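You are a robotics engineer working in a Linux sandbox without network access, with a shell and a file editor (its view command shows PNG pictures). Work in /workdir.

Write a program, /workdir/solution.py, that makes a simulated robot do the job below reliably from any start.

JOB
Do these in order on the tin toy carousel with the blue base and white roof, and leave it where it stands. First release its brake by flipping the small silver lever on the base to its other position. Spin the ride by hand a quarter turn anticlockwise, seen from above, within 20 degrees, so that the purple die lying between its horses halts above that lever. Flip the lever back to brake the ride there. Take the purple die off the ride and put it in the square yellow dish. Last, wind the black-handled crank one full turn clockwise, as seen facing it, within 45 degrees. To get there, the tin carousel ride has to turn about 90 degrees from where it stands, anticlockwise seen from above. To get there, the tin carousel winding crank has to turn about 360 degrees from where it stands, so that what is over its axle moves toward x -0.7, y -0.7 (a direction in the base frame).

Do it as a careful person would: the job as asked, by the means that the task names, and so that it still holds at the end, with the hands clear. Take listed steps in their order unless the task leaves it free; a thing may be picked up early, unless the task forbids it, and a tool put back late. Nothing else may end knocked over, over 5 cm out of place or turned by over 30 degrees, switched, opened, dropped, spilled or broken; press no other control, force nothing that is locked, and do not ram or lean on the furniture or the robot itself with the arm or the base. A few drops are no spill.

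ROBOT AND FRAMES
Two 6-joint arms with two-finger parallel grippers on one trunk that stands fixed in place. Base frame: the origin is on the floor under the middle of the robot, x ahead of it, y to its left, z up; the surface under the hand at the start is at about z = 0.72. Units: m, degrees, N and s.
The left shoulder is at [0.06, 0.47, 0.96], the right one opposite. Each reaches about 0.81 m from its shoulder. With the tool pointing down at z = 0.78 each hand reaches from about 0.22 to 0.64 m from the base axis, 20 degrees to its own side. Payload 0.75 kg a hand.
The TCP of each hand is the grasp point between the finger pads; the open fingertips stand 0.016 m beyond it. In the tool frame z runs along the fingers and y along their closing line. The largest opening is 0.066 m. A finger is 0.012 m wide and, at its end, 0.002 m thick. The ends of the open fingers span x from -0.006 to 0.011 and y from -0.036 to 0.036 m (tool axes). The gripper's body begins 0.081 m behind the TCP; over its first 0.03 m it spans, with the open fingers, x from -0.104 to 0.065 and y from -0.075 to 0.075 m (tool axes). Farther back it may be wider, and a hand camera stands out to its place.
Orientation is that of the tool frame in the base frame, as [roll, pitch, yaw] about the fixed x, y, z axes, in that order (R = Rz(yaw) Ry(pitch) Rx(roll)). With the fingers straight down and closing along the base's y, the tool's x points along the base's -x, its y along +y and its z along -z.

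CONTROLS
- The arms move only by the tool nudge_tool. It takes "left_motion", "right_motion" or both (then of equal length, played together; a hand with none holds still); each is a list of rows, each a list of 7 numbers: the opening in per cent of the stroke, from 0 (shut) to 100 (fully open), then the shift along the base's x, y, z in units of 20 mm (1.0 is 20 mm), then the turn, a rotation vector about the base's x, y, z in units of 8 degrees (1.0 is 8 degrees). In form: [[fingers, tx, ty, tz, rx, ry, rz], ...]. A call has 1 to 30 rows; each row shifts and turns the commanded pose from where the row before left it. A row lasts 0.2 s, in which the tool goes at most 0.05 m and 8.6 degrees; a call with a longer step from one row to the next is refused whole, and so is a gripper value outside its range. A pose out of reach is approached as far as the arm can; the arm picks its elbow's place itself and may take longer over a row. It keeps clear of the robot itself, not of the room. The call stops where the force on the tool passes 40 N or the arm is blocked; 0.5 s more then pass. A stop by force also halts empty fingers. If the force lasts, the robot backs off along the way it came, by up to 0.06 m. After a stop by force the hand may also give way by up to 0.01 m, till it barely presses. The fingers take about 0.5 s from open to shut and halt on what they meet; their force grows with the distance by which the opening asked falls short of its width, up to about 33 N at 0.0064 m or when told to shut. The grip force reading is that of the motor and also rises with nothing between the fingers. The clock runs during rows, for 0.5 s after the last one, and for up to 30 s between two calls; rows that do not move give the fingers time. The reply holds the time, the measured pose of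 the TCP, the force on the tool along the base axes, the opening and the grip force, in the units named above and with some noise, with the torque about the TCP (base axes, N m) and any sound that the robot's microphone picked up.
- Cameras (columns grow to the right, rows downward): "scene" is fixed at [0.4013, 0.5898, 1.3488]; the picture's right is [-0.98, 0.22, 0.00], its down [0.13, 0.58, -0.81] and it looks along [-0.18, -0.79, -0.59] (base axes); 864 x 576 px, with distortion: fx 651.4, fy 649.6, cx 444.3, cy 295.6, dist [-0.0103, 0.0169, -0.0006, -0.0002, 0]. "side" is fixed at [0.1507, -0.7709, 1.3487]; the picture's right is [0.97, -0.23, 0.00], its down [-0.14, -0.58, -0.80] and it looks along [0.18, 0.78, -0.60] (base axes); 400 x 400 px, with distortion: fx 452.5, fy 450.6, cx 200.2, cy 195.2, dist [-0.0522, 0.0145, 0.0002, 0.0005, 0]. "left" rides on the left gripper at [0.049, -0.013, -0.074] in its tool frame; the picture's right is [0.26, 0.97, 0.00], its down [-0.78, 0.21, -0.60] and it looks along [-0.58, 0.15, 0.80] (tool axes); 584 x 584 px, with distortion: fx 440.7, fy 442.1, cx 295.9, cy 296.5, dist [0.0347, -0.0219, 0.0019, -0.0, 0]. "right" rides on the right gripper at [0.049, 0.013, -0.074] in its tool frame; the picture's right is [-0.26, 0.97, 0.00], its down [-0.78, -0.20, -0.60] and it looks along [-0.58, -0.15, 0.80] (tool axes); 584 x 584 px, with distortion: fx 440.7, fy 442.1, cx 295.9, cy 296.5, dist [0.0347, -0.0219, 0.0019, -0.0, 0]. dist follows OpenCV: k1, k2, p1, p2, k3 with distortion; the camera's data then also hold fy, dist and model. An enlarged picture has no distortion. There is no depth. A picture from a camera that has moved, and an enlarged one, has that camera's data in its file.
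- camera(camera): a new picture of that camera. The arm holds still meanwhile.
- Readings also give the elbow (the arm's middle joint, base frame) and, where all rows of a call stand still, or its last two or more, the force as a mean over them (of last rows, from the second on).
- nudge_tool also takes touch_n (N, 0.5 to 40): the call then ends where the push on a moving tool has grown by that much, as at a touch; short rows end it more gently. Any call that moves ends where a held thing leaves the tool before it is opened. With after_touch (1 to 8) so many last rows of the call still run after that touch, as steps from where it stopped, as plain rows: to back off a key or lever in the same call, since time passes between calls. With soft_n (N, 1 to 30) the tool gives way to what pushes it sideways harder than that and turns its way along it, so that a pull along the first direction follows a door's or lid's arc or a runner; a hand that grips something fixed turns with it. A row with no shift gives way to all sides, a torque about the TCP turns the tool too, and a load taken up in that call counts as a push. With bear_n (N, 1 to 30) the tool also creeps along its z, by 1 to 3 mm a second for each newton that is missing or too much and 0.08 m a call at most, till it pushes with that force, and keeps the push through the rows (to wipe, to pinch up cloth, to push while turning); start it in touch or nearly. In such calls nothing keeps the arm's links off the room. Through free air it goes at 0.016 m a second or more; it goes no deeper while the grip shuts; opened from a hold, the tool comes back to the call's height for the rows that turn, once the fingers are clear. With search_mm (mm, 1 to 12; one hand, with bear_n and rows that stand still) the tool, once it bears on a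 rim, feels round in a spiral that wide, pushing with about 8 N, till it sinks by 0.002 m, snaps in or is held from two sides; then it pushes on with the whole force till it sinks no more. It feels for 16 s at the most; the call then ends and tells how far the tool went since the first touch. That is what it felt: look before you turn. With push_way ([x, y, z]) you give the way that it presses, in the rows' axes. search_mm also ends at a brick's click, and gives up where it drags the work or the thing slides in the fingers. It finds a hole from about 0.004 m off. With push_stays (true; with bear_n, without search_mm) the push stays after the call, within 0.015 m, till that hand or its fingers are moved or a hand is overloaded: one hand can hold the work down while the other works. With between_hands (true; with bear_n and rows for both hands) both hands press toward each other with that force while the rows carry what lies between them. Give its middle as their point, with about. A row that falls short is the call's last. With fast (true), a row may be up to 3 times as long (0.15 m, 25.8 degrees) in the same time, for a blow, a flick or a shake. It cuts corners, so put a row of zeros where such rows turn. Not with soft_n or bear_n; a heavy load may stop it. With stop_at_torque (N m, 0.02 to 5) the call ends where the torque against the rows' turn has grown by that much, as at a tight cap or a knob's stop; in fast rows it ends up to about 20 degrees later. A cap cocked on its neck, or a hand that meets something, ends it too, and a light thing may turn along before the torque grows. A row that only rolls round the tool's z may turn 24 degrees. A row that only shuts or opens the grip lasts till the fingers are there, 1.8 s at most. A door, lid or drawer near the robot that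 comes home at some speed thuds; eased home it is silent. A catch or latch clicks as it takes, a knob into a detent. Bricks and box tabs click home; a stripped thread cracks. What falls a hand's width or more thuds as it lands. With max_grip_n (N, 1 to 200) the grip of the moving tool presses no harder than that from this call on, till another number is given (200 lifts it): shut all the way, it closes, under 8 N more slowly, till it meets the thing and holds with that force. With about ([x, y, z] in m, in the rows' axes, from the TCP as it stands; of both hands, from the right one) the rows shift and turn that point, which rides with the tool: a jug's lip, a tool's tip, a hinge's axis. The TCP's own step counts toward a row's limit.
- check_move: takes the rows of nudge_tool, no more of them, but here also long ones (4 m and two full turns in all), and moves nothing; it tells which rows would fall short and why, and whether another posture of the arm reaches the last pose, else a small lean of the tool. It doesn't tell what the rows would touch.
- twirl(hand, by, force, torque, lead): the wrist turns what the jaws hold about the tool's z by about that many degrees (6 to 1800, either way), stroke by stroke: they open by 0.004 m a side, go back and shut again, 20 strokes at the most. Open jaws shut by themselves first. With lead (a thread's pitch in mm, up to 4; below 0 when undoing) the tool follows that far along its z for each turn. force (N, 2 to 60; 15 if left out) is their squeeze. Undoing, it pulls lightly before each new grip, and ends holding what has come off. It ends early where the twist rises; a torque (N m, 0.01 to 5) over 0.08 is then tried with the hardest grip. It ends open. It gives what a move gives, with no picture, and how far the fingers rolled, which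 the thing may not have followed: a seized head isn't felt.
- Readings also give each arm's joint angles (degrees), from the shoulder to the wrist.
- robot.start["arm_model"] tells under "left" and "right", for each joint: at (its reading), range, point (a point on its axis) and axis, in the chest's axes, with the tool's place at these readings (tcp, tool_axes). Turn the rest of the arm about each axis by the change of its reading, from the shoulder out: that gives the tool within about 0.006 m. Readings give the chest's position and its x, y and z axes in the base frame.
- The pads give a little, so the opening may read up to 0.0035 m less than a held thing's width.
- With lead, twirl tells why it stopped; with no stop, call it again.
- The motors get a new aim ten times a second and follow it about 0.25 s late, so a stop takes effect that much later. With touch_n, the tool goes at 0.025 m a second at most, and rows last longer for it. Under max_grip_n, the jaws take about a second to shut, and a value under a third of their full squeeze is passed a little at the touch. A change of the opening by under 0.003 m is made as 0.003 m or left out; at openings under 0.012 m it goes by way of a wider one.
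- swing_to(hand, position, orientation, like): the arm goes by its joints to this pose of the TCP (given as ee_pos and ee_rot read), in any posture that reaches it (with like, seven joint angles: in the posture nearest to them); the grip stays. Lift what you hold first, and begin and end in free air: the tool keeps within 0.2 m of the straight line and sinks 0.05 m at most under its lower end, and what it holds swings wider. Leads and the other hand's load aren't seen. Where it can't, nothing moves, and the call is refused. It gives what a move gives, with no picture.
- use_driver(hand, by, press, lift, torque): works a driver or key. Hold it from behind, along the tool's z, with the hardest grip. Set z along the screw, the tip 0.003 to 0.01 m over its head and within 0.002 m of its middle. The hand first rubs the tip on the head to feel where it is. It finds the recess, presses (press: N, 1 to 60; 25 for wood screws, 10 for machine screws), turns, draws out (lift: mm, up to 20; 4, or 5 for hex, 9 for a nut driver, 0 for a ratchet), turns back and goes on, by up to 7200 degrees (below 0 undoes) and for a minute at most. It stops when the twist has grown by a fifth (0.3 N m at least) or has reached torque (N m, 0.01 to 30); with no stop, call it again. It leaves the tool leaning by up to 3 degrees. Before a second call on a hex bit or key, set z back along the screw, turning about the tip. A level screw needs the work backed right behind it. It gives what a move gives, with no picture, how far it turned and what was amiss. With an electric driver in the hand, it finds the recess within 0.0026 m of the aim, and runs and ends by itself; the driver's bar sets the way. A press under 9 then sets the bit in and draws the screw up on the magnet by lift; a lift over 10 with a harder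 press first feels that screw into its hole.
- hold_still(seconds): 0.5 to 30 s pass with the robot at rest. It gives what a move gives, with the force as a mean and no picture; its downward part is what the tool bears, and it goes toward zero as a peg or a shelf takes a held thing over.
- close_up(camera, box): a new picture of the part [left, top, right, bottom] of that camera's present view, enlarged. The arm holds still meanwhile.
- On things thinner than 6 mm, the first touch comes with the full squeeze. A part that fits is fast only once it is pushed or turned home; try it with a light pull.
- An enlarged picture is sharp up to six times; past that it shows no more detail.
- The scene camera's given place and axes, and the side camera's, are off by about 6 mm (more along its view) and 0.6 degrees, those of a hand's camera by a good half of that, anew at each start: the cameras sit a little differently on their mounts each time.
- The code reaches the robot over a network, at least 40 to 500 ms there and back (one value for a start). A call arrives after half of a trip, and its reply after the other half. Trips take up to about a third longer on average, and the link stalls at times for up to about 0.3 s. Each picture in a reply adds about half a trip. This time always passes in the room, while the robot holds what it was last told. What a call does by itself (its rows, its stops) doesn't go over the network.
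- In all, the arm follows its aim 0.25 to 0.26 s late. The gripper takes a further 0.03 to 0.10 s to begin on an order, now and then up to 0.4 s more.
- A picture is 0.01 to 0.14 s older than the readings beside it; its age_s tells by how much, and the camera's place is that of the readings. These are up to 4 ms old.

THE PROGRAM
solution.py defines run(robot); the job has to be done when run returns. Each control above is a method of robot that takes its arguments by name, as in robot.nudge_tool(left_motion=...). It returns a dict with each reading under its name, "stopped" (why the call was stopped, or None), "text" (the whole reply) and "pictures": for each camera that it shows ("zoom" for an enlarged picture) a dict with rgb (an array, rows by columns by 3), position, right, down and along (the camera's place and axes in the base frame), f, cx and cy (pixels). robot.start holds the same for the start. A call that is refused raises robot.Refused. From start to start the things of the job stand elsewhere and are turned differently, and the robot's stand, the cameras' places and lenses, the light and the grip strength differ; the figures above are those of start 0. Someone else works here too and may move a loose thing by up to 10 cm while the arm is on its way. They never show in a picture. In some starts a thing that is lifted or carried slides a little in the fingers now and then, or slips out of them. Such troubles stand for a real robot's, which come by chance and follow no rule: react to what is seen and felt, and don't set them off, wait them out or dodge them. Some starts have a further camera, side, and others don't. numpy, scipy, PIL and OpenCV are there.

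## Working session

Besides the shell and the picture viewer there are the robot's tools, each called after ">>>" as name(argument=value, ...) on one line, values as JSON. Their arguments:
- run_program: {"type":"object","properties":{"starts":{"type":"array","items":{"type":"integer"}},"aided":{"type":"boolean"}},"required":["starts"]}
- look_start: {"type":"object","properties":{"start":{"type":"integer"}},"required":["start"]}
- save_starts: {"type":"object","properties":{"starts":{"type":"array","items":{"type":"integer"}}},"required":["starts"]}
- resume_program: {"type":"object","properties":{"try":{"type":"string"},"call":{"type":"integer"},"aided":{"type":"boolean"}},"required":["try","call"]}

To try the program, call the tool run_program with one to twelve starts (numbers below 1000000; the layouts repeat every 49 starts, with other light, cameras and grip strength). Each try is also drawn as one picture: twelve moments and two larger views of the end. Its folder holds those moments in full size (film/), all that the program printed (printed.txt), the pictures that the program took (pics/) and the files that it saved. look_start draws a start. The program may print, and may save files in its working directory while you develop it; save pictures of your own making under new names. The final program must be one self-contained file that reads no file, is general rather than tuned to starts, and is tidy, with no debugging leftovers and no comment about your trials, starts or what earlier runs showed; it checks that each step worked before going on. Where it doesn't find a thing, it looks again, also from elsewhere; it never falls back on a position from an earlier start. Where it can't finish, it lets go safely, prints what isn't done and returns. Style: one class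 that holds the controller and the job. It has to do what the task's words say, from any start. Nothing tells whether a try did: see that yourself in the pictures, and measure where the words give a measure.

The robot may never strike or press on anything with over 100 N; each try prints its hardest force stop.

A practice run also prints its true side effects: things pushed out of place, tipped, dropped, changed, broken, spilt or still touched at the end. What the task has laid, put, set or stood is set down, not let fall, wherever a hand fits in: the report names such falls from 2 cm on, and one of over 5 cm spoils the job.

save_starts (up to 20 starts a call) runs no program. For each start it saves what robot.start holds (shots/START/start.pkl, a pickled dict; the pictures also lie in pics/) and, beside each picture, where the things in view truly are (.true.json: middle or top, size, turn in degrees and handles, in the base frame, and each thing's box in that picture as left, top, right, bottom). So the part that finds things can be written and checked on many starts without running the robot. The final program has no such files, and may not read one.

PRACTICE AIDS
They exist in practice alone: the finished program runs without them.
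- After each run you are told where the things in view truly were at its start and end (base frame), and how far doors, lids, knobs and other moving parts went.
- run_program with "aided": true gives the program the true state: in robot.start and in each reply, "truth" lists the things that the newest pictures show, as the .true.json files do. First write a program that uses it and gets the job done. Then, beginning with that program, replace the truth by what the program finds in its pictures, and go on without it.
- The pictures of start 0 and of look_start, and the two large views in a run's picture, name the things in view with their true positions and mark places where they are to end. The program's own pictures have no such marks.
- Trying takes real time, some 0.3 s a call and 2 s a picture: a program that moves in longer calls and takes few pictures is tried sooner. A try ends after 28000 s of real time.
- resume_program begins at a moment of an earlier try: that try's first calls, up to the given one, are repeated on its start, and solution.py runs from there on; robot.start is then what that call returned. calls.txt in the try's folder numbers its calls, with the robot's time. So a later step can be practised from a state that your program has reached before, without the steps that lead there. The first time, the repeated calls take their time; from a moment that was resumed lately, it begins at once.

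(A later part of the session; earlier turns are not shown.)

```bash
cd /workdir/src; cat f_job.py
```

```text
    def ready(self, arm):
        """Makes sure that the arm has had a look at the whole carousel since it was last located."""
        if not (self.located and arm.calibrated):
            self.survey(arm)

    # ------------------------------------------------------------ holding the carousel

    def steady(self, arm):
        """Presses the shut fingertips on the rim of the base: lever and crank are stiff enough to shift the toy."""
        distances, plans = self.surroundings(arm), []
        azimuths, sign = ((125, 135), -1) if arm is self.left else ((205, 215, 225), 1)
        for azimuth, aside, pitch, roll in grid(azimuths, (0, 15, 30), (35, 45), (-90, 90)):
            press = pad_pose(polar(0.122, azimuth, RIM_Z), azimuth + 180 + sign * aside, pitch, roll, 0)
            poses = [frame(polar(0.05, azimuth, 0.03)) @ press, frame(0.01 * Z) @ press, press]
            merit = min(0.02, self.hand_room(distances, poses, 0)[0]) - 0.00005 * (aside + azimuth - azimuths[0])
            plans.append(SimpleNamespace(poses=poses, opening=0.0, merit=merit))
        plan = self.choose(arm, plans)
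        self.begin(arm, plan)
        self.look(arm)
        arm.way_out = plan.poses[1::-1]
        self.glide(arm, plan.poses[1], 0.003)
        self.look(arm, strict=False)
        self.glide(arm, frame(0.002 * Z) @ plan.poses[2])
        for push in (6, 10, 14, 17, 20):
            if not self.follow(arm, [plan.poses[2]], [-push * Z]):
                raise Unfinished("the press on the rim was stopped")
            if np.linalg.norm(self.reply[f"{arm.hand}_force"]) > 27:
                break
        if np.linalg.norm((self.tool(arm) - plan.poses[2])[:3, 3]) > 0.008:
            raise Unfinished("the fingertips have missed the rim")

    # ------------------------------------------------------------ the lever

    @staticmethod
    def lever_plan(goal, heading, pitch):
        """A finger's pad lifts the lever from below; the back of the shut fingers presses it down.

        The hand is rolled till the pad lies level along the lever, so that it meets the lever's very end.
        As the push grows, the pad swivels on that end, which keeps the two from sticking.
        """
        lifts = goal > 0
        opening, aside, end = (0.04, 0.02, (-0.0275, -0.005)) if lifts else (0.0, 0.007, (-0.025, 0))
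        roll = -90 - np.degrees(np.arctan(np.sin(np.radians(pitch)) / np.tan(np.radians(heading))))

        def pose(angle, gap=0.0, back=0.0, effort=0.0):
            point = apply(lever_frame(angle), (*end, -np.sign(goal) * (0.0025 + gap))) + lifts * 0.002 * X
            swivel = turn(Y, -14 * lifts * effort)
            return tool_pose(point, heading, pitch, roll) @ swivel @ frame((-PAD_X, aside, 0.012 - TIP_Z - back))

        poses = [frame(0.04 * Z) @ pose(-goal, 0.006, 0.08), pose(-goal, 0.006, 0.035), pose(-goal, 0.006),
                 pose(goal, effort=1)]
        return SimpleNamespace(opening=opening, pose=pose, poses=poses)

    def flip_lever(self, goal):
        """Pushes the lever harder and harder until it snaps over."""
        arm, way = self.right, np.sign(goal)
        distances, plans = self.surroundings(arm, LEVER), []
        for heading, pitch in grid(range(30, 65, 5), range(23, 42, 3)):
            plan = self.lever_plan(goal, heading, pitch)
            body, tips = self.hand_room(distances, plan.poses, plan.opening)
            slant = -plan.poses[2][:3, 2] @ lever_frame(-LEVER_SWING)[:3, 2]
            plan.merit = min(body, 0.016) + min(tips, 0.008) - 0.025 * slant
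            plan.name = (heading, pitch, body, tips)  # DEV
            plans.append(plan)
        plan = self.choose(arm, plans)
        self.begin(arm, plan)
        self.look(arm)
        arm.way_out = plan.poses[1::-1]
        self.glide(arm, plan.poses[1], 0.003)
        self.look(arm, strict=False)
        self.glide(arm, plan.poses[2], spacing=0.006)
        effort = 0.0
        for push in range(2, 28, 2):
            rise = (pad_point(self.tool(arm), 0.012) - pad_point(plan.pose(0), 0.012))[2]
            angle = np.degrees(np.arcsin(np.clip(rise / 0.025, -1, 1)))
            if angle * way > 15 or "click" in self.reply.get("heard", ""):
                break
            angle, effort = np.clip(angle + 10 * way, -20, 20), np.clip((push - 4) / 12, 0, 1)
            normal = way * lever_frame(min(angle * way, 0) * way)[:3, 2]
            self.follow(arm, [plan.pose(angle, effort=effort)], [push * normal])
        self.lever = goal
        arm.way_out = [plan.pose(goal, 0.007, back, effort) for back in (0, 0.04)] + [plan.poses[0]]
        self.back_out(arm)
        self.doubt(0.003, 1.5)

    def set_lever(self, goal):
        """Tells whether the lever is seen at that angle afterwards."""
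        for arm in (self.left, self.right) if goal > 0 else (self.right,):
            self.ready(arm)
        if self.lever != goal:
            if goal > 0:
                self.steady(self.left)
            self.flip_lever(goal)
            self.back_out(self.left)
            self.survey(self.right)
        return self.lever == goal

    # ------------------------------------------------------------ the ride

    def drag_roof(self, degrees):
        """Turns the ride with the shut fingertips resting on its roof."""
        arm, radius, height = self.right, 0.095, 0.268
        middle = azimuth_of(apply(inverse(self.toy()), arm.points[1]))
        start, distances, plans = middle - degrees / 2, self.surroundings(arm), []
        for aside, pitch, roll in grid((-25, 0, 25), (25, 40, 55), (0, -90, 90, 180)):
            def pose(angle, lift=0.0, axes=(middle + 180 + aside, pitch, roll)):
                return pad_pose(polar(radius, start + angle, height + lift), *axes, 0)

            poses = [pose(0, 0.045), pose(0), pose(degrees / 2), pose(degrees), pose(degrees, 0.045)]
            merit = min(0.03, self.hand_room(distances, poses, 0)[0]) - 0.0001 * abs(pitch - 40)
            plans.append(SimpleNamespace(pose=pose, poses=poses, opening=0.0, merit=merit))
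            plans[-1].name = (aside, pitch, roll)  # DEV
        plan = self.choose(arm, plans)
        self.begin(arm, plan)
        arm.way_out = [plan.poses[0]]
        self.glide(arm, plan.pose(0, 0.015), 0.004)
        self.follow(arm, [plan.pose(0, lift) for lift in (0.01, 0.005, 0, -0.004)], np.outer((0, 0, -1, -2), Z))
        tip = pad_point(self.tool(arm), 0)
        first, turned, lift = azimuth_of(tip), 0.0, tip[2] - height - 0.001
        self.doubt(0.001, 0.5, 0.05 * abs(degrees) + 2)
        for _ in range(8):
            angles = turned + np.linspace(0.25, 1, 4) * np.clip(degrees - turned, -22, 22)
            arm.way_out = [plan.pose(angles[-1], 0.045)]
            going = self.follow(arm, [plan.pose(angle, lift) for angle in angles], [-4 * Z] * 4)
            turned = wrapped(azimuth_of(pad_point(self.tool(arm), 0)) - first)
            if not going or (degrees - turned) * np.sign(degrees) < 2.5:
                break
        self.state[self.RIDE] += turned
        arm.way_out = [frame(0.045 * Z) @ self.tool(arm)]
        self.back_out(arm)

    def turn_ride(self):
        """Tells whether the ride is seen to stand a quarter turn on. It is never turned against its brake."""
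        for slack in (5, 5, 6, 8):
            self.ready(self.right)
            if abs(self.ride_goal - self.ride) > slack and self.set_lever(-self.braked):
                self.drag_roof(np.clip(self.ride_goal - self.ride, -100, 100))
                self.survey(self.right)
        return abs(self.ride_goal - self.ride) < 10

    def keep_ride(self):
        """Tells whether the ride is still seen braked at its goal; sets it right first if it has slipped."""
        self.survey(self.right)
        if abs(self.ride_goal - self.ride) > 16 and not self.turn_ride():
            return False
        return self.set_lever(self.braked)

    # ------------------------------------------------------------ finding the die and the dish

    @staticmethod
    def on_deck(point):
        return np.hypot(*point[:2]) < RIM_R

    def on_table(self, point):
        x, y, _ = apply(inverse(self.table) @ self.toy(), point)
        return np.hypot(*point[:2]) > DRUM_R and -0.3 < x < 0.2 and -0.7 < y < 0.5

    def in_dish(self, point):
        return self.dish is not None and np.abs(apply(inverse(self.dish), point)[:2]).max() < DISH_SIDE / 2

    def table_points(self, offsets):
        """Points on the table, given by their offsets from the carousel along the base's axes."""
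        return [apply(inverse(self.toy()) @ self.table, (x, y, 0)) * (1, 1, 0) for x, y in offsets]

    def spot_die(self, view, near=None):
        """The die on the ride, in the dish or on the table; with near, only within a few centimetres of that pose.

        In the dish's yellow light only its top looks purple.
        """
        for colour, height, place, screens in (("purple", DECK_Z, self.on_deck, []),
                                               ("not yellow", DISH_FLOOR, self.in_dish, []),
                                               ("purple", 0, self.on_table, SCREEN)):
            def allowed(point, place=place):
                return place(point) and (near is None or np.linalg.norm(point - near[:3, 3]) < 0.04)

            die = spot(view, colour, DIE_CORNERS, height + DIE_SIDE / 2, allowed, screens)
            if die is not None and (colour == "purple" or self.shows_die(view, die)):
                return die
        return None

    @staticmethod
    def shows_die(view, die):
        """Tells whether the picture has some purple where the top of a die at that pose would be."""
        span = np.linspace(-0.008, 0.008, 9)
        return colour_at(view, "purple", apply(die, grid(span, span, span[-1:]))).sum() > 4

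    def spot_dish(self, view):
        dish = spot(view, "yellow", DISH_CORNERS, 0, self.on_table, SCREEN, 0.4)
        return dish if dish is not None and self.shows_dish(view, dish) else None

    def shows_dish(self, view, dish):
        """Tells whether the picture is yellow just where a dish at that pose would be."""
        span = np.linspace(-0.12, 0.12, 40)
        points = apply(dish, grid(span, span, [0]))
        held = [(None, 1.6 * DIE_CORNERS + pad_point(self.tool(arm), 0.005))
                for arm in self.arms.values() if self.holds_die(arm)]
        points = points[in_sight(view, points, SCREEN + held)]
        covered = ~in_sight(view, points, [(None, apply(dish, DISH_CORNERS))])
        yellow = colour_at(view, "yellow", points) > 0.5
        view.overlap = ((covered & yellow).sum(), (covered | yellow).sum())  # DEV
        return (covered & yellow).sum() > 0.75 * max(80, (covered | yellow).sum())

    def table_views(self, hints):
        """Pictures of the table by the hands' cameras: at the poses that are hinted at, then all around."""
        around = (-0.08, -0.34), (-0.2, -0.1), (0.08, -0.27), (-0.15, -0.48), (-0.2, 0.12), (0, 0.28)
        for place in [hint[:3, 3] * (1, 1, 0) for hint in hints if hint is not None] + self.table_points(around):
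            arm = self.right if apply(self.toy(), place)[1] < 0.1 else self.left
            marks = place + grid((-0.08, 0, 0.08), (-0.08, 0, 0.08), [0])
            self.park(arm.other)
            if self.face(arm, place, 0.32, range(90, 271, 30), (55, 70), marks):
                yield self.take_view(arm.hand)

    def find_dish(self):
        """The fixed cameras only give hints, since the carousel may hide much of the dish from them."""
        hints = [self.spot_dish(self.take_view(camera)) for camera in self.fixed_cameras[::-1]]
        for view in self.table_views(hints + [self.dish]):
            dish = self.spot_dish(view)
            if dish is not None:
                self.dish = dish
                return
        raise Unfinished("the dish isn't to be seen")

    def find_die(self):
        """Looks for the die where it was last known to be, then on the ride, then all over the table."""
        def views():
            if self.die is not None and not self.on_deck(self.die[:3, 3]):
                yield from islice(self.table_views([self.die]), 1)
            yield self.survey(self.right)
            yield from self.table_views([self.spot_die(self.take_view(camera)) for camera in self.fixed_cameras])
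            yield self.survey(self.left)

        for view in views():
            die = self.spot_die(view)
            if die is not None:
                finer, dish = self.spot_die(self.close_up(view, die[:3, 3], 0.035), die), self.spot_dish(view)
                self.die, self.dish = die if finer is None else finer, self.dish if dish is None else dish
                return
        raise Unfinished("the die isn't to be seen")

    # ------------------------------------------------------------ moving the die

    @staticmethod
    def holds_die(arm):
        return arm.opening == 0 and 0.011 < arm.width < 0.028

    def die_plan(self, heading, pitch, overlap, play):
        """On the ride the hand slopes down, then goes in level between two horses; elsewhere it goes along its fingers.

        The fingers clear the die by the play, and their tips pass its nearer side corner by the overlap.
        """
        centre, slant = self.die[:3, 3], np.radians(abs(wrapped(heading - azimuth_of(self.die[:3, 0]), 90)))
        opening = np.ptp(apply(self.die, DIE_CORNERS) @ polar(1, heading + 90)) + 2 * play
        depth = overlap - DIE_SIDE / 2 * (np.cos(slant) - np.sin(slant))
        level = max(0.016, 0.075 - np.hypot(*centre[:2]))

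        def pose(back, lift=0.0):
            grasp = pad_pose(self.die[:3, 3] + lift * Z, heading, pitch, 0, depth)
            if self.on_deck(centre):
                return frame(polar(-back, heading, 0.004 + 0.08 * back + max(0, back - level))) @ grasp
            return frame(0.002 * Z) @ grasp @ frame(-back * Z)

        poses = [pose(back) for back in (level + 0.06, level + 0.03, level, 0.01, 0)] + [pose(0.006, 0.004)]
        return SimpleNamespace(opening=opening, pose=pose, poses=poses, level=level, depth=depth, slant=slant)

    def pick_plans(self, arm):
        centre, distances, plans = self.die[:3, 3], self.surroundings(arm), []
        if self.on_deck(centre):
            gap = azimuth_of(centre) - wrapped(azimuth_of(centre) - self.ride, 90)
            choices = [(heading, pitch, *grasp) for heading, pitch in grid(gap + 180 + np.arange(-39, 40, 3), (19, 23))
                       for grasp in ((0.004, 0.002), (0.005, 0.003), (0.008, 0.0035), (0.012, 0.0045))]
        else:
            choices = grid(azimuth_of(self.die[:3, 0]) + np.arange(0, 360, 15), (50, 65, 80), [0.013], [0.009])
        for heading, pitch, overlap, play in choices:
            plan = self.die_plan(heading, pitch, overlap, play)
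            body, tips = self.hand_room(distances, plan.poses, plan.opening)
            risk = np.exp(-np.array([0.6 * body, tips, play - 0.001]) / 0.002).sum()
            plan.merit = 0.15 * overlap - 0.002 * plan.slant - 0.006 * risk
            plan.name = (wrapped(heading), pitch, overlap * 1e3, play * 1e3, body * 1e3, tips * 1e3)  # DEV
            if min(body, tips) > -0.006:
                plans.append(plan)
        return plans

    def pick_die(self):
        """Takes the die with the hand that gets at it best, and returns that arm. The right one is nearer the dish."""
        for arm in self.arms.values():
            self.park(arm)
        plans, options = self.pick_plans(self.right), []
        for arm, bonus in ((self.right, 0.006), (self.left, 0)):
            plan = self.choose(arm, plans)
            if plan:
                options.append((plan.score + bonus, arm, plan))
        if not options:
            raise Unfinished("no hand gets at the die")
        _, arm, plan = max(options, key=lambda option: option[0])
        self.ready(arm)
        self.begin(arm, plan)
        self.near_die(arm, plan)
        self.grip(arm, 0)
        arm.depth, arm.way_out = plan.depth, [plan.pose(back, 0.004) for back in (plan.level, plan.level + 0.06)]
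        if self.holds_die(arm):
            self.glide(arm, frame(0.004 * Z) @ self.tool(arm), corrections=1, shortfall=0.02)
        else:
            self.grip(arm, plan.opening)
        self.back_out(arm)
        self.doubt(0.002, 1, 3)
        if not self.holds_die(arm):
            raise Unfinished("the die isn't in the fingers")
        return arm

    def near_die(self, arm, plan):
        """Leads the fingers around the die, aiming anew at each stop. The horses may halt the last stretch early."""
        planned = self.die
        arm.way_out = [plan.poses[0]]
        for stop, (back, tolerance) in enumerate(((max(plan.level, 0.04), 0.003), (0.016, 0.0015), (0, 0.002))):
            self.doubt(ride=1.5)
            view = self.look(arm, strict=stop == 0) if self.on_deck(planned[:3, 3]) else self.take_view(arm.hand)
            die = self.spot_die(view, self.die)
            gone = die is None and (stop == 0 or not self.shows_die(view, self.die))
            self.die = self.die if die is None else die
            if gone or np.linalg.norm((self.die - planned)[:3, 3]) > 0.015:
                raise Unfinished("the die isn't where it was")
            if back > 0:
                self.glide(arm, plan.pose(back), tolerance, 0.006)
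                arm.way_out = [plan.pose(plan.level), plan.poses[0]]
            else:
                self.glide(arm, plan.pose(0), tolerance, 0.004, corrections=1, shortfall=0.01)

    def carry(self, arm, points):
        """Takes the die to just above one of the points and returns the plan to set it down; None if out of reach.

        It goes low around the carousel and far from the table's front edge if it can, in case the die slips out.
        """
        start, distances, plans = self.tool(arm), self.surroundings(arm), []
        for point in points:
            for heading, pitch in grid(range(-180, 180, 20), (45, 55, 70, 85)):
                pose = pad_pose(point + (0, 0, DIE_SIDE * 0.9), heading, pitch, 0, arm.depth)
                poses = [frame(0.06 * Z) @ pose, pose]
                body = self.hand_room(distances, poses, 0.035)[0]
                if body > 0.006 and postures(arm, self.toy() @ pose):
                    merit = min(body, 0.025) + 0.1 * point[0] - 0.004 * np.linalg.norm(step_between(start, pose)[3:])
                    plans.append(SimpleNamespace(poses=poses, opening=0, merit=merit))
                    plans[-1].name = (heading, pitch, body)  # DEV
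        for plan in sorted(plans, key=lambda plan: -plan.merit)[:30]:
            for berth, haste in grid((0.175, 0.2, 0.225), (2, 1)):
                poses = around(start, plan.poses[0], berth, haste)
                if self.can_follow(arm, poses):
                    self.note('carry', *plan.name, berth * 100, haste)  # DEV
                    if not self.follow(arm, poses):
                        raise Unfinished(f"the {arm.hand} hand was stopped")
                    return plan
        plan = self.choose(arm, plans)
        if plan:
            self.begin(arm, plan)
        return plan

    def set_down(self, arm, plan):
        """Lowers the die from the plan's first pose and lets go of it."""
        arm.way_out = [plan.poses[0]]
        self.follow(arm, straight(self.tool(arm), frame(0.008 * Z) @ plan.poses[1]))
        self.follow(arm, straight(self.tool(arm), plan.poses[1], 0.004))
        self.die = frame(pad_point(self.tool(arm), arm.depth))
        self.grip(arm, min(arm.width + 0.016, 0.04))
        self.back_out(arm)

    def lay_aside(self, arm):
        """Lays the die on the table next to the carousel's front, where both hands reach it."""
        points = self.table_points(((-0.14, -0.18), (-0.17, -0.14), (-0.2, -0.09), (-0.21, 0.06)))
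        plan = self.carry(arm, np.compress(self.dish_distance(points) > 0.03, points, 0))
        if plan is None:
            raise Unfinished("there is no place to lay the die")
        self.set_down(arm, plan)

    def deliver_die(self, arm):
        """Sets the die down in the dish, or for the other hand to take if the dish is out of reach."""
        for _ in range(4):
            plan = self.carry(arm, [apply(self.dish, DISH_FLOOR * Z)])
            if plan is None:
                return self.lay_aside(arm)
            if not self.holds_die(arm):
                self.die = frame(pad_point(self.tool(arm), 0) * (1, 1, 0))
                raise Unfinished("the die has slipped out")
            if self.shows_dish(self.take_view(arm.hand), self.dish):
                return self.set_down(arm, plan)
            self.find_dish()
        raise Unfinished("the dish isn't under the hand")

    def move_die(self):
        """Tells whether the die is seen to lie in the dish."""
        for arm in self.arms.values():
            if self.holds_die(arm):
                self.deliver_die(arm)
        if self.dish is None:
            self.find_dish()
        for _ in range(3):
            self.find_die()
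            if self.in_dish(self.die[:3, 3]):
                return True
            self.deliver_die(self.pick_die())
        return False

    # ------------------------------------------------------------ the crank

    def plan_stroke(self, arm, rest):
        """A part of the turn. The handle doesn't spin on its crank, so the hand turns with it about the axle."""
        distances, plans, start, opening = self.surroundings(arm, CRANK), [], self.crank, 0.032
        for sweep, lean, pitch in grid(np.unique(np.minimum((30, 45, 60), rest)), range(-65, 16, 10), (50, 60, 70)):
            grasp = pad_pose((0.173, 0, -CRANK_THROW), 180, pitch, 0, 0.01)
            grasp[:3, :3] = turn(X, start - lean)[:3, :3] @ grasp[:3, :3]

            def pose(angle, back=0.0, grasp=grasp):
                return crank_frame(angle) @ grasp @ frame(-back * Z)

            end = start + sweep
            poses = [pose(start, 0.06), pose(start), pose((start + end) / 2), pose(end), pose(end, 0.04)]
            body, tips = self.hand_room(distances, poses, opening)
            merit = min(body, 0.015) + 2 * min(tips, 0.003) + 0.0001 * sweep
            plans.append(SimpleNamespace(pose=pose, poses=poses, opening=opening, merit=merit, sweep=sweep))
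            plans[-1].name = (sweep, lean, pitch, body, tips)  # DEV
        return self.choose(arm, plans)

    def stroke(self, arm, plan):
        """Grips the handle and leads it on. Where it lags behind, the next stroke pushes harder."""
        self.begin(arm, plan)
        arm.way_out = [plan.poses[0]]
        self.glide(arm, plan.pose(self.crank, 0.035), 0.004)
        self.look(arm, strict=False)
        self.glide(arm, plan.pose(self.crank), 0.003, 0.006)
        try:
            self.grip(arm, 0)
            if not 0.015 < arm.width < 0.025:
                raise Unfinished("the handle isn't in the fingers")
            grasp = inverse(crank_frame(self.crank)) @ self.tool(arm)
            cranks = [crank_frame(self.crank + angle) for angle in np.linspace(0, plan.sweep, 9)[1:]]
            done = self.follow(arm, [crank @ grasp for crank in cranks],
                               [-self.crank_push * crank[:3, 1] for crank in cranks])
            handles = (pad_point(pose, 0.01) * (0, 1, 1) for pose in (grasp, inverse(cranks[-1]) @ self.tool(arm)))
            lag = np.degrees(signed_angle(*handles, X))
            self.state[self.CRANK] += plan.sweep - lag
            self.crank_push = min(20, self.crank_push + 4 * (lag > 10))
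            self.note('crank', lag)  # DEV
            if not done:
                raise Unfinished("the stroke was stopped")
        finally:
            self.doubt(0.001, 0.5, 0.3, 6)
            self.grip(arm, plan.opening)
            arm.way_out = [self.tool(arm) @ frame(-0.045 * Z)]
        self.back_out(arm)

    def wind_crank(self):
        """Tells whether the crank is seen to stand one turn on."""
        for arm in (self.right, self.left):
            self.ready(arm)
        if self.crank_goal - self.crank > 20:
            self.steady(self.right)
            for _ in range(14):
                if self.crank_goal - self.crank > 12:
                    self.stroke(self.left, self.plan_stroke(self.left, self.crank_goal - self.crank))
            self.back_out(self.right)
            self.survey(self.left)
        return abs(self.crank_goal - self.crank) <= 20

    # ------------------------------------------------------------ the job

    def inspect(self):
        """Notes how the carousel stands before anything is done."""
        self.survey(self.left)
        self.survey(self.right)
        self.table = frame(self.toy()[:3, 3])
        self.braked, self.ride_goal, self.crank_goal = self.lever, self.ride + 90, self.crank + 360
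        return True

    def run(self):
        steps = [("finding the carousel", self.inspect),
                 ("releasing the brake", lambda: self.set_lever(-self.braked)),
                 ("turning the ride", self.turn_ride),
                 ("braking the ride", lambda: self.set_lever(self.braked)),
                 ("putting the die in the dish", self.move_die),
                 ("checking the ride", self.keep_ride),
                 ("winding the crank", self.wind_crank),
                 ("checking the ride again", self.keep_ride)]
        while steps and self.setbacks < 6:
            name, step = steps[0]
            try:
                self.note('step', name)  # DEV
                if not step():
                    raise Unfinished("it hasn't come out right")
                steps, self.setbacks = steps[1:], 0
            except (Unfinished, self.robot.Refused) as problem:
                print(f"Setback in {name}: {problem}")
                self.setbacks += 1
                self.recover()
        self.finish()
        print("Not done: " + ", ".join(name for name, _ in steps) if steps else "The job is done.")

    def recover(self):
        for arm in self.arms.values():
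            self.back_out(arm)
            arm.calibrated = False
        self.doubt(0.005, 2)

    def finish(self):
        """Lays down what is still held and takes both hands clear."""
        for arm in self.arms.values():
            for action in ([self.lay_aside] if self.holds_die(arm) else []) + [self.park]:
                try:
                    action(arm)
                except (Unfinished, self.robot.Refused) as problem:
                    print(f"While clearing away: {problem}")
    def note(self, *words): pass  # DEV
```

```bash
cd /workdir/src; cat a_geometry.py b_vision.py
```

```text
"""Works a tin toy carousel: brake off, quarter turn, brake on, die into the dish, one turn of the crank.

Outline models of the things are fitted to the pictures. Each fit of a hand's picture also refines that
arm's joint offsets, so that the moves are planned for where the fingers truly are.
Lengths are in metres; joint angles are in radians, all other angles in degrees.
"""
from itertools import islice
from types import SimpleNamespace

import cv2
import numpy as np
from scipy.ndimage import map_coordinates
from scipy.optimize import least_squares
from scipy.spatial import ConvexHull, cKDTree
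from scipy.spatial.transform import Rotation

HANDS = ("left", "right")
JOINTS = [0, 1, 3, 4, 5, 6]
STROKE, PAD_X, TIP_Z = 0.066, 0.003, 0.016
LINK_R, ROBOT_STAND = 0.04, ((-1, -1, 0), (0.185, 1, 0.83))
X, Y, Z = np.eye(3)

# The carousel in its own frame: origin on the table under its axis, lever toward -x.
TABLE_Z = 0.72
FAR_SIDE = (0.2, -2, 0), (2, 2, 0.3)  # the arms keep out of the room behind it
DRUM_R, RIM_R, DECK_R, ROOF_R, COLUMN_R = 0.1239, 0.1278, 0.1143, 0.1256, 0.014
RIM_Z, DECK_Z, ROOF_Z, APEX_Z = 0.1062, 0.1138, 0.2362, 0.3104
HORSE_R, HORSE_AZIMUTHS, HORSE_COLOURS = 0.08, (45, 135, 225, 315), ((135, "yellow"), (225, "white"))
LEVER_PIVOT, LEVER_SWING = np.array([-0.126, 0, 0.0505]), 25
CRANK_AZIMUTH, CRANK_Z, CRANK_THROW = 135, 0.055, 0.036
HANDLE_R, HANDLE_SPAN = 0.0107, (0.148, 0.192)
DIE_SIDE = 0.018
DISH_SIDE, DISH_HEIGHT, DISH_FLOOR = 0.12, 0.025, 0.003


# ---------------------------------------------------------------- geometry

def frame(position=(0, 0, 0), axes=np.eye(3)):
    pose = np.eye(4)
    pose[:3, :3], pose[:3, 3] = axes, position
    return pose


def turn(axis, degrees):
    return frame(axes=Rotation.from_rotvec(np.radians(degrees) * axis).as_matrix())


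def apply(pose, points):
    return np.asarray(points) @ pose[:3, :3].T + pose[:3, 3]


def inverse(pose):
    return frame(-pose[:3, :3].T @ pose[:3, 3], pose[:3, :3].T)


def displaced(pose, step):
    """The pose shifted by step[:3] and turned about its own origin by the rotation vector step[3:6]."""
    return frame(pose[:3, 3] + step[:3], Rotation.from_rotvec(step[3:6]).as_matrix() @ pose[:3, :3])


def step_between(start, end):
    return np.r_[end[:3, 3] - start[:3, 3], Rotation.from_matrix(end[:3, :3] @ start[:3, :3].T).as_rotvec()]


def polar(radius, azimuth, z=0.0):
    return np.array([radius * np.cos(np.radians(azimuth)), radius * np.sin(np.radians(azimuth)), z])


def azimuth_of(point):
    return np.degrees(np.arctan2(point[1], point[0]))


def wrapped(degrees, period=360):
    return (degrees + period / 2) % period - period / 2


def tool_pose(position, heading, pitch, roll=0):
    """Fingers toward the heading and pitched down; the hand's camera is on top at roll 0, below at 180."""
    return frame(position) @ turn(Z, heading) @ turn(Y, 90 + pitch) @ turn(Z, 180 + roll)


def pad_pose(point, heading, pitch, roll, depth):
    """The tool pose that has the point midway between the pads, that far behind the fingertips."""
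    return tool_pose(point, heading, pitch, roll) @ frame((-PAD_X, 0, depth - TIP_Z))


def pad_point(pose, depth):
    return apply(pose, (PAD_X, 0, TIP_Z - depth))


def grid(*axes):
    return np.stack(np.meshgrid(*axes, indexing="ij"), -1).reshape(-1, len(axes))


def box(low, high):
    return grid(*zip(low, high))


def rounded_box(low, high, chamfer):
    return np.concatenate([box(low + cut, high - cut) for cut in chamfer * (1 - np.eye(3))])


def prism(radius, bottom, top, sides, top_radius=None):
    return np.array([polar(r, 360 * (k + 0.5) / sides, z) for k in range(sides)
                     for r, z in ((radius, bottom), (top_radius or radius, top))])


def placed(pose, solids):
    return [(colour, apply(pose, corners)) for colour, corners in solids]


# ---------------------------------------------------------------- shapes: lists of (colour, convex corners)

BASE = [("blue", prism(DRUM_R, 0, 0.099, 48)), ("yellow", prism(RIM_R, 0.1008, RIM_Z, 48)),
        ("red", prism(DECK_R, 0.108, DECK_Z, 48)), (None, prism(COLUMN_R, DECK_Z, ROOF_Z, 12))]
RIDE = [("red", prism(ROOF_R, ROOF_Z, 0.2518, 12)), ("white", prism(0.1203, 0.2518, APEX_Z, 12, 0.011))]
HORSE = [("not red", prism(0.0193, DECK_Z, 0.1205, 16)), (None, box((-0.008, -0.03, 0.122), (0.008, 0.022, 0.185)))]
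RIDE += [part for azimuth in HORSE_AZIMUTHS for part in placed(turn(Z, azimuth) @ frame(HORSE_R * X), HORSE)]
LEVER = [("not blue", rounded_box((-0.0287, -0.0057, -0.003), (0.001, 0.0057, 0.003), 0.0012))]
SCREEN = [(None, np.r_[prism(0.14, 0, 0.26, 16), [(0, 0, 0.33)]])]
CRANK = [("brown", apply(frame(-CRANK_THROW * Z) @ turn(Y, 90), prism(HANDLE_R, *HANDLE_SPAN, 16))),
         (None, box((0.143, -0.005, -CRANK_THROW), (0.152, 0.005, 0.005))),
         (None, apply(turn(Y, 90), prism(0.007, DRUM_R, 0.148, 8)))]
DIE_CORNERS = rounded_box([-0.49 * DIE_SIDE] * 3, [0.49 * DIE_SIDE] * 3, 0.0013)
DISH_CORNERS = box((-DISH_SIDE / 2, -DISH_SIDE / 2, 0), (DISH_SIDE / 2, DISH_SIDE / 2, DISH_HEIGHT))
DIE=[("purple",DIE_CORNERS)]; DISH=[("yellow",DISH_CORNERS)]  # DEV


def lever_frame(angle):
    """The lever points along -x of this frame; it is raised at positive angles."""
    return frame(LEVER_PIVOT) @ turn(Y, angle)


def crank_frame(angle):
    """The axle points out along x of this frame; the handle hangs at 0 and the angle counts clockwise."""
    return turn(Z, CRANK_AZIMUTH) @ frame(CRANK_Z * Z) @ turn(X, -angle)


def carousel(lever, ride, crank):
    return BASE + placed(turn(Z, ride), RIDE) + placed(lever_frame(lever), LEVER) + placed(crank_frame(crank), CRANK)


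def unlit(solids):
    """The solids as things that only hide others."""
    return [(None, corners) for _, corners in solids]


def fingers(width, margin=0.0):
    tip = grid((-0.001 - margin, 0.0086 + margin), (-0.0002 - margin, 0.0018 + margin), [0.016 + margin])
    root = grid((-0.022 - 2 * margin, 0.022 + 4 * margin), (0.0054 - margin, 0.0274 + margin), [-0.047])
    return [("dark", (np.r_[tip, root] + width / 2 * Y) * [1, side, 1]) for side in (1, -1)]


# ---------------------------------------------------------------- pictures

def make_view(picture):
    """A picture without distortion, with one map for each colour that an outline can have."""
    focal, centre = np.array([picture["f"], picture.get("fy", picture["f"])]), np.array([picture["cx"], picture["cy"]])
    matrix = np.r_[np.c_[np.diag(focal), centre], [Z]]
    rgb = np.ascontiguousarray(picture["rgb"])
    if "dist" in picture:
        lookup = cv2.initUndistortRectifyMap(matrix, np.array(picture["dist"], float), None, matrix,
                                             rgb.shape[1::-1], cv2.CV_32FC1)
        rgb = cv2.remap(rgb, *lookup, cv2.INTER_LINEAR, borderMode=cv2.BORDER_REPLICATE)
    smooth = cv2.GaussianBlur(rgb.astype(np.float32), (0, 0), 0.8)
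    r, g, b = cv2.split(smooth)
    top, low = smooth.max(2) + 15, smooth.min(2)

    def ramp(value, start, end):
        return np.clip((value - start) / (end - start), 0, 1)

    maps = {"red": ramp((r - np.maximum(g, b)) / top, 0.15, 0.5),
            "yellow": ramp((np.minimum(r, g) - b) / top, 0.15, 0.5),
            "blue": ramp(np.minimum(b - r, 2.5 * (b - g)) / top, 0.1, 0.45),
            "purple": ramp(np.minimum(1.8 * (r - g) + 0.7 * (b - g), b - g) / top, 0.03, 0.25),
            "brown": ramp((r - g) / top, -0.12, 0.1),
            "white": ramp(2 * low - top, 0, 120),
            "dark": np.clip(1.6 - np.log(top / 35) - 2.5 * (top - 15 - low) / top, 0, 1.5)}
    maps.update({f"not {colour}": 1 - maps[colour] for colour in ("red", "yellow", "blue")})
    axes = Rotation.from_matrix(np.c_[picture["right"], picture["down"], picture["along"]]).as_matrix()
    pose = frame(picture["position"], axes)
    return SimpleNamespace(maps=maps, given_pose=pose, pose=pose, covers=[],
                           rgb=rgb,  # DEV
                           focal=focal, centre=centre, size=np.array(rgb.shape[1::-1]))


def project(view, points):
    """Pixels of points in the camera's frame."""
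    return points[..., :2] / np.maximum(points[..., 2:], 1e-4) * view.focal + view.centre


def sample(image, pixels):
    return map_coordinates(image, [pixels[..., 1], pixels[..., 0]], order=1, mode="nearest")


def hidden(points, hulls):
    """Which points in the camera's frame lie behind one of the hulls."""
    result = np.zeros(len(points), bool)
    end = 1 - 0.003 / np.linalg.norm(points, axis=1)
    for hull in hulls:
        slope = points @ hull.equations[:, :3].T
        crossing = -hull.equations[:, 3] / np.where(slope == 0, 1e-12, slope)
        result |= np.where(slope < 0, crossing, 0).max(1) < np.minimum(np.where(slope > 0, crossing, 1).min(1), end)
    return result


def outlines(view, solids, spacing=7):
    """Visible outline points of each coloured solid (camera frame), some pixels apart, with outward normals."""
    hulls = [ConvexHull(corners) for _, corners in solids + view.covers]
    for index, (colour, corners) in enumerate(solids):
        if colour is None:
            continue
        hull = hulls[index]
        front = hull.equations[:, 3] > 0
        face, side = np.nonzero(front[:, None] & ~front[hull.neighbors])
        first, second = hull.simplices[face, (side + 1) % 3], hull.simplices[face, (side + 2) % 3]
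        length = np.linalg.norm(project(view, corners[first]) - project(view, corners[second]), axis=1)
        counts = np.clip(np.round(length / spacing), 1, 30).astype(int)
        share = np.concatenate([[]] + [(np.arange(n) + 0.5) / n for n in counts])
        mix = np.zeros((len(share), len(corners)))
        first, second = np.repeat(first, counts), np.repeat(second, counts)
        mix[np.arange(len(share)), first], mix[np.arange(len(share)), second] = 1 - share, share
        points = mix @ corners
        pixels = project(view, points)
        seen = (points[:, 2] > 0.02) & (pixels > 5).all(1) & (pixels < view.size - 6).all(1)
        seen &= ~hidden(points, hulls[:index] + hulls[index + 1:])
        if seen.any():
            planes = np.cross(corners[first[seen]], corners[second[seen]])
            normals = planes[:, :2] * -np.sign(planes @ corners.mean(0))[:, None]
            yield SimpleNamespace(index=index, colour=colour, mix=mix[seen], points=points[seen], pixels=pixels[seen],
                                  normals=normals / np.linalg.norm(normals, axis=1, keepdims=True))


def find_edges(view, solids, reach):
    """The outlines, each point with the pixel where its colour ends, looked for within reach pixels."""
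    edges = list(outlines(view, solids))
    steps = np.arange(-reach - 4.0, reach + 5)
    for edge in edges:
        profile = sample(view.maps[edge.colour], edge.pixels[:, None] + steps[:, None] * edge.normals[:, None])
        windows = np.lib.stride_tricks.sliding_window_view(profile, 9, axis=1)
        contrast = windows[..., :4].mean(2) - windows[..., 5:].mean(2)
        best = np.argmax(contrast * (1 - 0.3 * np.abs(steps[4:-4]) / reach), 1)
        rows = np.arange(len(best))
        window = windows[rows, best]
        inner, outer = window[:, :2].mean(1, keepdims=True), window[:, -2:].mean(1, keepdims=True)
        shift = steps[4:-4][best] - 4.5 + np.clip((window - outer) / np.maximum(inner - outer, 1e-3), 0, 1).sum(1)
        edge.pixels, edge.found = edge.pixels + shift[:, None] * edge.normals, contrast[rows, best] > 0.35
    return edges


def fit(view, build, guess, prior, covariance, reaches):
    """Fits the values of build(values), a list of solids in the camera's frame, to the picture's edges."""
    def misses(values):
        solids = build(values)
        return np.concatenate([[]] + [((project(view, e.mix @ solids[e.index][1]) - e.pixels) * e.normals).sum(1)
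                                      for e in edges])

    values, belief = np.array(guess, float), np.linalg.inv(covariance)
    for reach in reaches:
        edges = find_edges(view, build(values), reach)
        found = np.concatenate([[]] + [edge.found for edge in edges])
        depths = np.concatenate([[]] + [edge.points[:, 2] for edge in edges])
        slack = np.maximum(1, 0.6 + 0.0004 * view.focal[0] / depths)
        scale = np.maximum(slack, reach / 5)
        miss = misses(values)
        slopes = np.array([(misses(values + step) - miss) / 1e-5 for step in 1e-5 * np.eye(len(values))]).T
        for _ in range(5):
            weights = found / (9 * (scale ** 2 + miss ** 2))
            information = slopes.T @ (slopes * weights[:, None])
            values -= np.linalg.solve(information + belief, slopes.T @ (weights * miss) + belief @ (values - prior))
            miss = misses(values)
    hits = found * (np.abs(miss) < 2 * slack)
    return SimpleNamespace(values=values, information=information, points=len(hits), hits=hits.sum(),
                           match=hits.sum() / max(1, len(hits)))


def shift_scores(view, solids, shifts, gap, spacing=14):
    """How well the outlines meet their colours' edges, to gap pixels, for each shift (camera frame)."""
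    total, count, blurred = np.zeros(len(shifts)), 0, {}
    for edge in outlines(view, solids, spacing):
        if edge.colour not in blurred:
            blurred[edge.colour] = cv2.GaussianBlur(view.maps[edge.colour], (0, 0), gap / 2)
        pixels = project(view, edge.points + shifts[:, None])
        inner, outer = (sample(blurred[edge.colour], pixels + side * gap * edge.normals) for side in (-1, 1))
        total += (inner - outer).clip(-0.3, 0.8).sum(1)
        count += len(edge.points)
    return total / max(count, 8)


def scan(view, build, values, gap=3):
    """The outline's score for each of the values; build(value) gives solids in the frame of the view's pose."""
    return np.array([shift_scores(view, placed(inverse(view.pose), build(value)), np.zeros((1, 3)), gap, 5)[0]
                     for value in values])


def in_sight(view, points, solids=()):
    """Which of the points the picture shows, in front of the solids."""
    points = apply(inverse(view.pose), points)
    hulls = [ConvexHull(corners) for _, corners in placed(inverse(view.pose), solids) + view.covers]
    pixels = project(view, points)
    return (points[:, 2] > 0.02) & (pixels > 3).all(1) & (pixels < view.size - 4).all(1) & ~hidden(points, hulls)


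def colour_at(view, colour, points, solids=()):
    """How much of the colour those of the points have that are in sight."""
    return sample(view.maps[colour], project(view, apply(inverse(view.pose), points[in_sight(view, points, solids)])))


def patches(view, colour, gap, screens):
    """The convex outlines of the largest patches of a colour, bridging gaps and leaving out the screens."""
    mask = cv2.medianBlur(np.uint8(view.maps[colour] > 0.5), 3)
    for _, corners in placed(inverse(view.pose), screens):
        if corners[:, 2].min() > 0.02:
            cv2.fillConvexPoly(mask, cv2.convexHull(np.int32(project(view, corners))), 0)
    mask = cv2.morphologyEx(mask, cv2.MORPH_CLOSE, np.ones((gap // 2 * 2 + 1,) * 2, np.uint8))
    found = [cv2.convexHull(line) for line in cv2.findContours(mask, cv2.RETR_LIST, cv2.CHAIN_APPROX_SIMPLE)[0]]
    return sorted(found, key=cv2.contourArea, reverse=True)[:30]


def spot(view, colour, corners, height, allowed, screens=(), least_share=0.25):
    """The pose of a square thing that lies flat at that height and at an allowed place, or None.

    How far a patch of its colour extends in each direction is compared with how far its corners would.
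    """
    ways = np.array([polar(1, azimuth)[:2] for azimuth in range(0, 360, 10)])
    gap = int(np.clip(0.002 * view.focal[0] / (view.pose[2, 3] - height), 3, 15))

    def pose(values):
        return frame((*values[:2], height)) @ turn(Z, 1000 * values[2])

    def image(values):
        return project(view, apply(inverse(view.pose) @ pose(values), corners))

    def misses(values, seen=True):
        return ((image(values) @ ways.T).max(0) - extent) / tolerance * seen

    best, best_score = None, 0.0
    for patch in patches(view, colour, gap, screens):
        ray = view.pose[:3, :3] @ np.r_[(patch[:, 0].mean(0) - view.centre) / view.focal, 1]
        depth = (height + corners[:, 2].mean() - view.pose[2, 3]) / min(ray[2], -1e-3)
        guess = np.r_[(view.pose[:3, 3] + depth * ray)[:2], 0]
        area = cv2.contourArea(cv2.convexHull(np.float32(image(guess))))
        if depth < 0.03 or not allowed(pose(guess)[:3, 3]) or not least_share < cv2.contourArea(patch) / area < 1.5:
            continue
        extent, tolerance = (patch[:, 0] @ ways.T).max(0) + 0.8, 0.7 + 0.025 * np.sqrt(area)
        for yaw in (0, 0.022, 0.045, 0.067):
            values, seen = guess + (0, 0, yaw), True
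            for _ in range(2):
                values = least_squares(misses, values, loss="cauchy", x_scale=0.01, args=(seen,), max_nfev=25).x
                seen = in_sight(view, apply(pose(values), corners), screens)[(image(values) @ ways.T).argmax(0)]
            miss = misses(values)
            score = np.sum(seen / (1 + miss ** 2)) / (0.5 * len(ways) + 0.5 * seen.sum())
            if miss.min() > -3 and score > max(best_score, 0.35):
                best, best_score = pose(values), score
    view.score = best_score  # DEV
    return best
```

```bash
cd /workdir/dev; cat core.py t57.py; ls /workdir; ls /workdir/runs 2>/dev/null | tail -5; cat /workdir/src/x_debug.py
```

```text
import sys,pickle,numpy as np
src=''.join(open('/workdir/src/'+f).read() for f in sys.argv_files) if hasattr(sys,'argv_files') else ''.join(open('/workdir/src/'+f).read() for f in ('a_geometry.py','b_vision.py','c_kin.py','d_ctrl.py','f_job.py'))
exec(compile(src,'core','exec'))
np.set_printoptions(precision=4,suppress=True,linewidth=190)
import lib
def job(s,place=True):
    j=CarouselJob(SimpleNamespace(start=lib.load_start(s)))
    if place: j.state[:2]=lib.truth(s)['tin carousel ride']['centre'][:2]
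    return j
import glob
def views(run,start):
    d='/workdir/runs/%03d_start%d'%(run,start)
    V=pickle.load(open(d+'/views.pkl','rb')); fs=[f for f in sorted(glob.glob(d+'/pics/*.png'),key=lambda f:int(f.split('/')[-1].split('_')[0])) if '/000_' not in f]
    assert len(fs)==len(V),(len(fs),len(V))
    return dict(zip(sorted(V),zip(fs,[V[n] for n in sorted(V)])))
def getview(item):
    f,(cam,pose,covers,lever,ride,crank,tr,toy)=item
    v=make_view(lib.load_pic(f)); v.pose,v.covers,v.solids,v.tr,v.toy,v.cam=pose,covers,carousel(lever,ride,crank),tr,toy,cam
    return v
from core import *
tiles=[]
for s,n,col,pt,h in ((232,50,'not blue',(-0.14,0,0.05),45),(232,62,'not blue',(-0.14,0,0.05),45),(233,6,'brown',polar(0.17,135,0.03),70),(233,8,'brown',polar(0.17,135,0.03),70)):
    v=getview(views(38,s)[n]); p=project(v,apply(inverse(v.pose),np.array(pt)))
    M=np.float32([[170/h,0,170-p[0]*170/h],[0,170/h,170-p[1]*170/h]])
    a=cv2.warpAffine(v.rgb[:,:,::-1],M,(340,340)); b=cv2.warpAffine(np.uint8(255*v.maps[col]),M,(340,340))[...,None].repeat(3,2).copy()
    if s==232:
        end = grid(np.linspace(-0.025, -0.017, 5), (-0.002, 0, 0.002), [0])
        for ang in (-25,25):
            px=project(v,apply(inverse(v.pose)@lever_frame(ang),end)); print(n,ang,np.mean([v.rgb[int(u[1]),int(u[0])] for u in px],0).round())
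            for u in px: cv2.circle(b,tuple((M@np.r_[u,1]).astype(int).tolist()),1,(0,0,255),-1)
    else:
        px=project(v,apply(inverse(v.pose)@crank_frame(0),grid((0.16,0.17,0.18),(-0.005,0,0.005),[-0.036]))); print(n,np.mean([v.rgb[int(u[1]),int(u[0])] for u in px],0).round(),v.rgb[int(p[1])-50,int(p[0])-50])
    tiles.append(np.vstack([a,b]))
cv2.imwrite('o.png',np.hstack(tiles))
__pycache__
bak
dev
pics
runs
shots
solution.py
src
start0
038_start223
038_start230
038_start232
038_start233
038_start234

# ================================================================ debug
import pickle,time,traceback
np.set_printoptions(precision=4,suppress=True,linewidth=170)
RESUME=None
LOG=open('trace.txt','w')
def say(*a): print(*a,file=LOG,flush=True)
def draw(view,solids,im=None):
    if im is None: im=view.rgb[:,:,::-1].copy()
    sol=placed(inverse(view.pose),[(c or 'x',v) for c,v in solids])
    for e in outlines(view,sol,3):
        for u in e.pixels.round().astype(int): im[u[1],u[0]]=(0,255,0) if e.colour!='x' else (255,255,0)
    return im
class Spy:
    def __init__(s,robot):
        s.r=robot; s.start=robot.start if RESUME is None else pickle.load(open('/workdir/shots/%d/start.pkl'%RESUME,'rb')); s.Refused=robot.Refused; s.tr={}; s.n=0; s.log=[]; s.keep(robot.start)
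    def keep(s,r):
        for t in r.get('truth',[]): s.tr[t['name']]=t
    def __getattr__(s,k):
        def call(**kw):
            try: r=getattr(s.r,k)(**kw)
            except s.Refused as e: say('   REFUSED',k,str(e)[:300]); raise
            s.n+=1; s.keep(r)
            s.log.append((k,kw,{a:b for a,b in r.items() if a!='pictures'}))
            if r.get('stopped'): say('   STOPPED',s.n,r['stopped'][:110])
            if r.get('heard'): say('   HEARD',s.n,r['heard'])
            return r
        return call
    def truth(s):
        try: return '| T lev %.0f ride %.1f crank %.0f c %s y %.0f'%(s.tr['tin carousel brake lever']['now'],s.tr['tin carousel ride']['now'],s.tr['tin carousel winding crank']['now'],s.tr['tin carousel ride']['centre'][:2],s.tr['tin carousel']['yaw']+135)
        except KeyError: return ''
class Dev(CarouselJob):
    def __init__(s,robot):
        s.views={}; s.last_view=None
        super().__init__(Spy(robot))
    def take_view(s,camera):
        v=super().take_view(camera); s.last_view=v; v.n=s.robot.n; s.views[v.n]=(camera,v.pose,v.covers,s.lever,s.ride,s.crank,dict(s.robot.tr),s.toy()); s.snap(v); return v
    def look(s,arm,**k):
        before=s.tool(arm)
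        try: return super().look(arm,**k)
        finally:
            w=s.last_view; d=step_between(before,s.tool(arm)); s.views[w.n]=(arm.hand,w.pose,w.covers,s.lever,s.ride,s.crank,dict(s.robot.tr),s.toy())
            say(' look',s.robot.n,arm.hand[0],'m %.2f h %d'%(w.result.match,w.result.hits),'jump',(d[:3]*1e3).round(1),'%.1f'%np.degrees(np.linalg.norm(d[3:])),'ride %.1f crank %.0f yaw %.1f'%(s.ride,s.crank,s.state[3]),s.robot.truth())
            s.snap(w)
    def read_lever(s,v):
        try: super().read_lever(v)
        finally: say('  parts lever',s.lever,np.round(v.lever_scores,2),'ride %.2f/%.2f'%(v.ride_scores.max(),np.median(v.ride_scores)),np.round(v.quarter_scores,1))
    def read_crank(s,v):
        try: super().read_crank(v)
        finally: say('  parts Crank %.2f/%.2f'%(v.crank_scores.max(),np.median(v.crank_scores)),'ride %.2f/%.2f'%(v.ride_scores.max(),np.median(v.ride_scores)),np.round(v.quarter_scores,1))
    def spot_die(s,v,near=None):
        d=super().spot_die(v,near); t=s.robot.tr.get('game die')
        if d is None: say('  die none',v.n)
        else:
            say('  die',v.n,(d[:3,3]*1e3).round(1),'yaw %.0f sc %.2f'%(azimuth_of(d[:3,0])%90,v.score),'' if t is None else 'T %s yaw %.0f'%((apply(inverse(s.truetoy()),t['centre'])*1e3).round(0),(t['yaw']-s.state[3])%90)); s.snap(v,placed(d,DIE))
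        return d
    def spot_dish(s,v):
        d=super().spot_dish(v); t=s.robot.tr.get('finished badge dish')
        if d is None: say('  dish none',v.n)
        else: say('  dish',v.n,(d[:3,3]*1e3).round(1),'' if t is None else 'T %s'%(apply(inverse(s.truetoy()),t['centre'])*1e3).round(0)); s.snap(v,placed(d,DISH))
        return d
    def close_up(s,view,*a):
        v=super().close_up(view,*a); s.last_view=v; v.n=s.robot.n; s.views[v.n]=(view.camera,v.pose,v.covers,s.lever,s.ride,s.crank,dict(s.robot.tr),s.toy()); s.snap(v); return v
    def truetoy(s):
        try: return frame((*s.robot.tr['tin carousel ride']['centre'][:2],TABLE_Z))@turn(Z,s.robot.tr['tin carousel']['yaw']+135)
        except KeyError: return s.toy()
    def shows_dish(s,v,d):
        r=super().shows_dish(v,d); say('  overlap',v.n,r,'%d/%d'%v.overlap); s.snap(v,placed(d,DISH)); return r
    def choose(s,arm,plans):
        t=time.process_time(); p=super().choose(arm,plans)
        say('  plan',arm.hand[0],len(plans),'%.1fs'%(time.process_time()-t),None if p is None else '%s merit %.1f score %.1f q %s'%(np.array(getattr(p,'name',())),p.merit*1e3,p.score*1e3,np.degrees(p.joints).round()))
        return p
    def glide(s,arm,pose,*a,**k):
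        n=s.robot.n
        try: super().glide(arm,pose,*a,**k)
        finally: say('  glide',n,s.robot.n,arm.hand[0],'err',(step_between(pose,s.tool(arm))[:3]*1e3).round(1),s.forces(arm),s.robot.truth())
    def follow(s,arm,poses,pushes=None):
        r=super().follow(arm,poses,pushes)
        if pushes is not None: say('  push',s.robot.n,arm.hand[0],'%.0f'%np.linalg.norm(pushes[-1]),'err',(step_between(poses[-1],s.tool(arm))[:3]*1e3).round(0),s.forces(arm),s.robot.truth())
        return r
    def grip(s,arm,*a,**k):
        super().grip(arm,*a,**k); say('  grip',s.robot.n,arm.hand[0],s.forces(arm))
    def forces(s,arm): return 'F %s w %.1f g %.0f'%(np.round(s.reply[arm.hand+'_force']),arm.width*1e3,s.reply[arm.hand+'_grip_force'])
    def note(s,*w):
        if w[0]=='step': say('STEP',s.robot.n,w[1])
        else: say('     ',w[0],'%.0f'%s.crank,np.round(w[1:],1),'hold',np.round(s.reply['right_force']))
    def recover(s):
        say('SETBACK',s.robot.n,traceback.format_exc().strip().split('\n')[-1]); super().recover()
        if s.robot.n>420: s.setbacks=9
    def snap(s,w,extra=()):
        w.extra=getattr(w,'extra',[])+list(extra)
        im=draw(w,s.solids()+w.extra)
        cv2.putText(im,'%d'%w.n,(5,25),0,0.8,(0,255,255),2); cv2.imwrite('v%03d.jpg'%w.n,im)
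def resume(j):
    j.read(j.robot.r.start)
    for a in j.arms.values(): a.command=a.joints; a.opening=a.width
    j.robot.camera(camera='scene'); j.robot.camera(camera='side')
    t=j.robot.tr; j.state[:2]=t['tin carousel ride']['centre'][:2]; j.state[j.RIDE]=t['tin carousel ride']['now']; j.doubt(0.003,1); j.located=True
    j.braked,j.ride_goal,j.crank_goal=-25,90,360; j.table=frame(j.toy()[:3,3])
def run(robot):
    j=Dev(robot)
    try: exp(j)
    finally: pickle.dump(j.robot.log,open('log.pkl','wb')); pickle.dump(j.views,open('views.pkl','wb')); print('cpu %.0f'%time.process_time())
```

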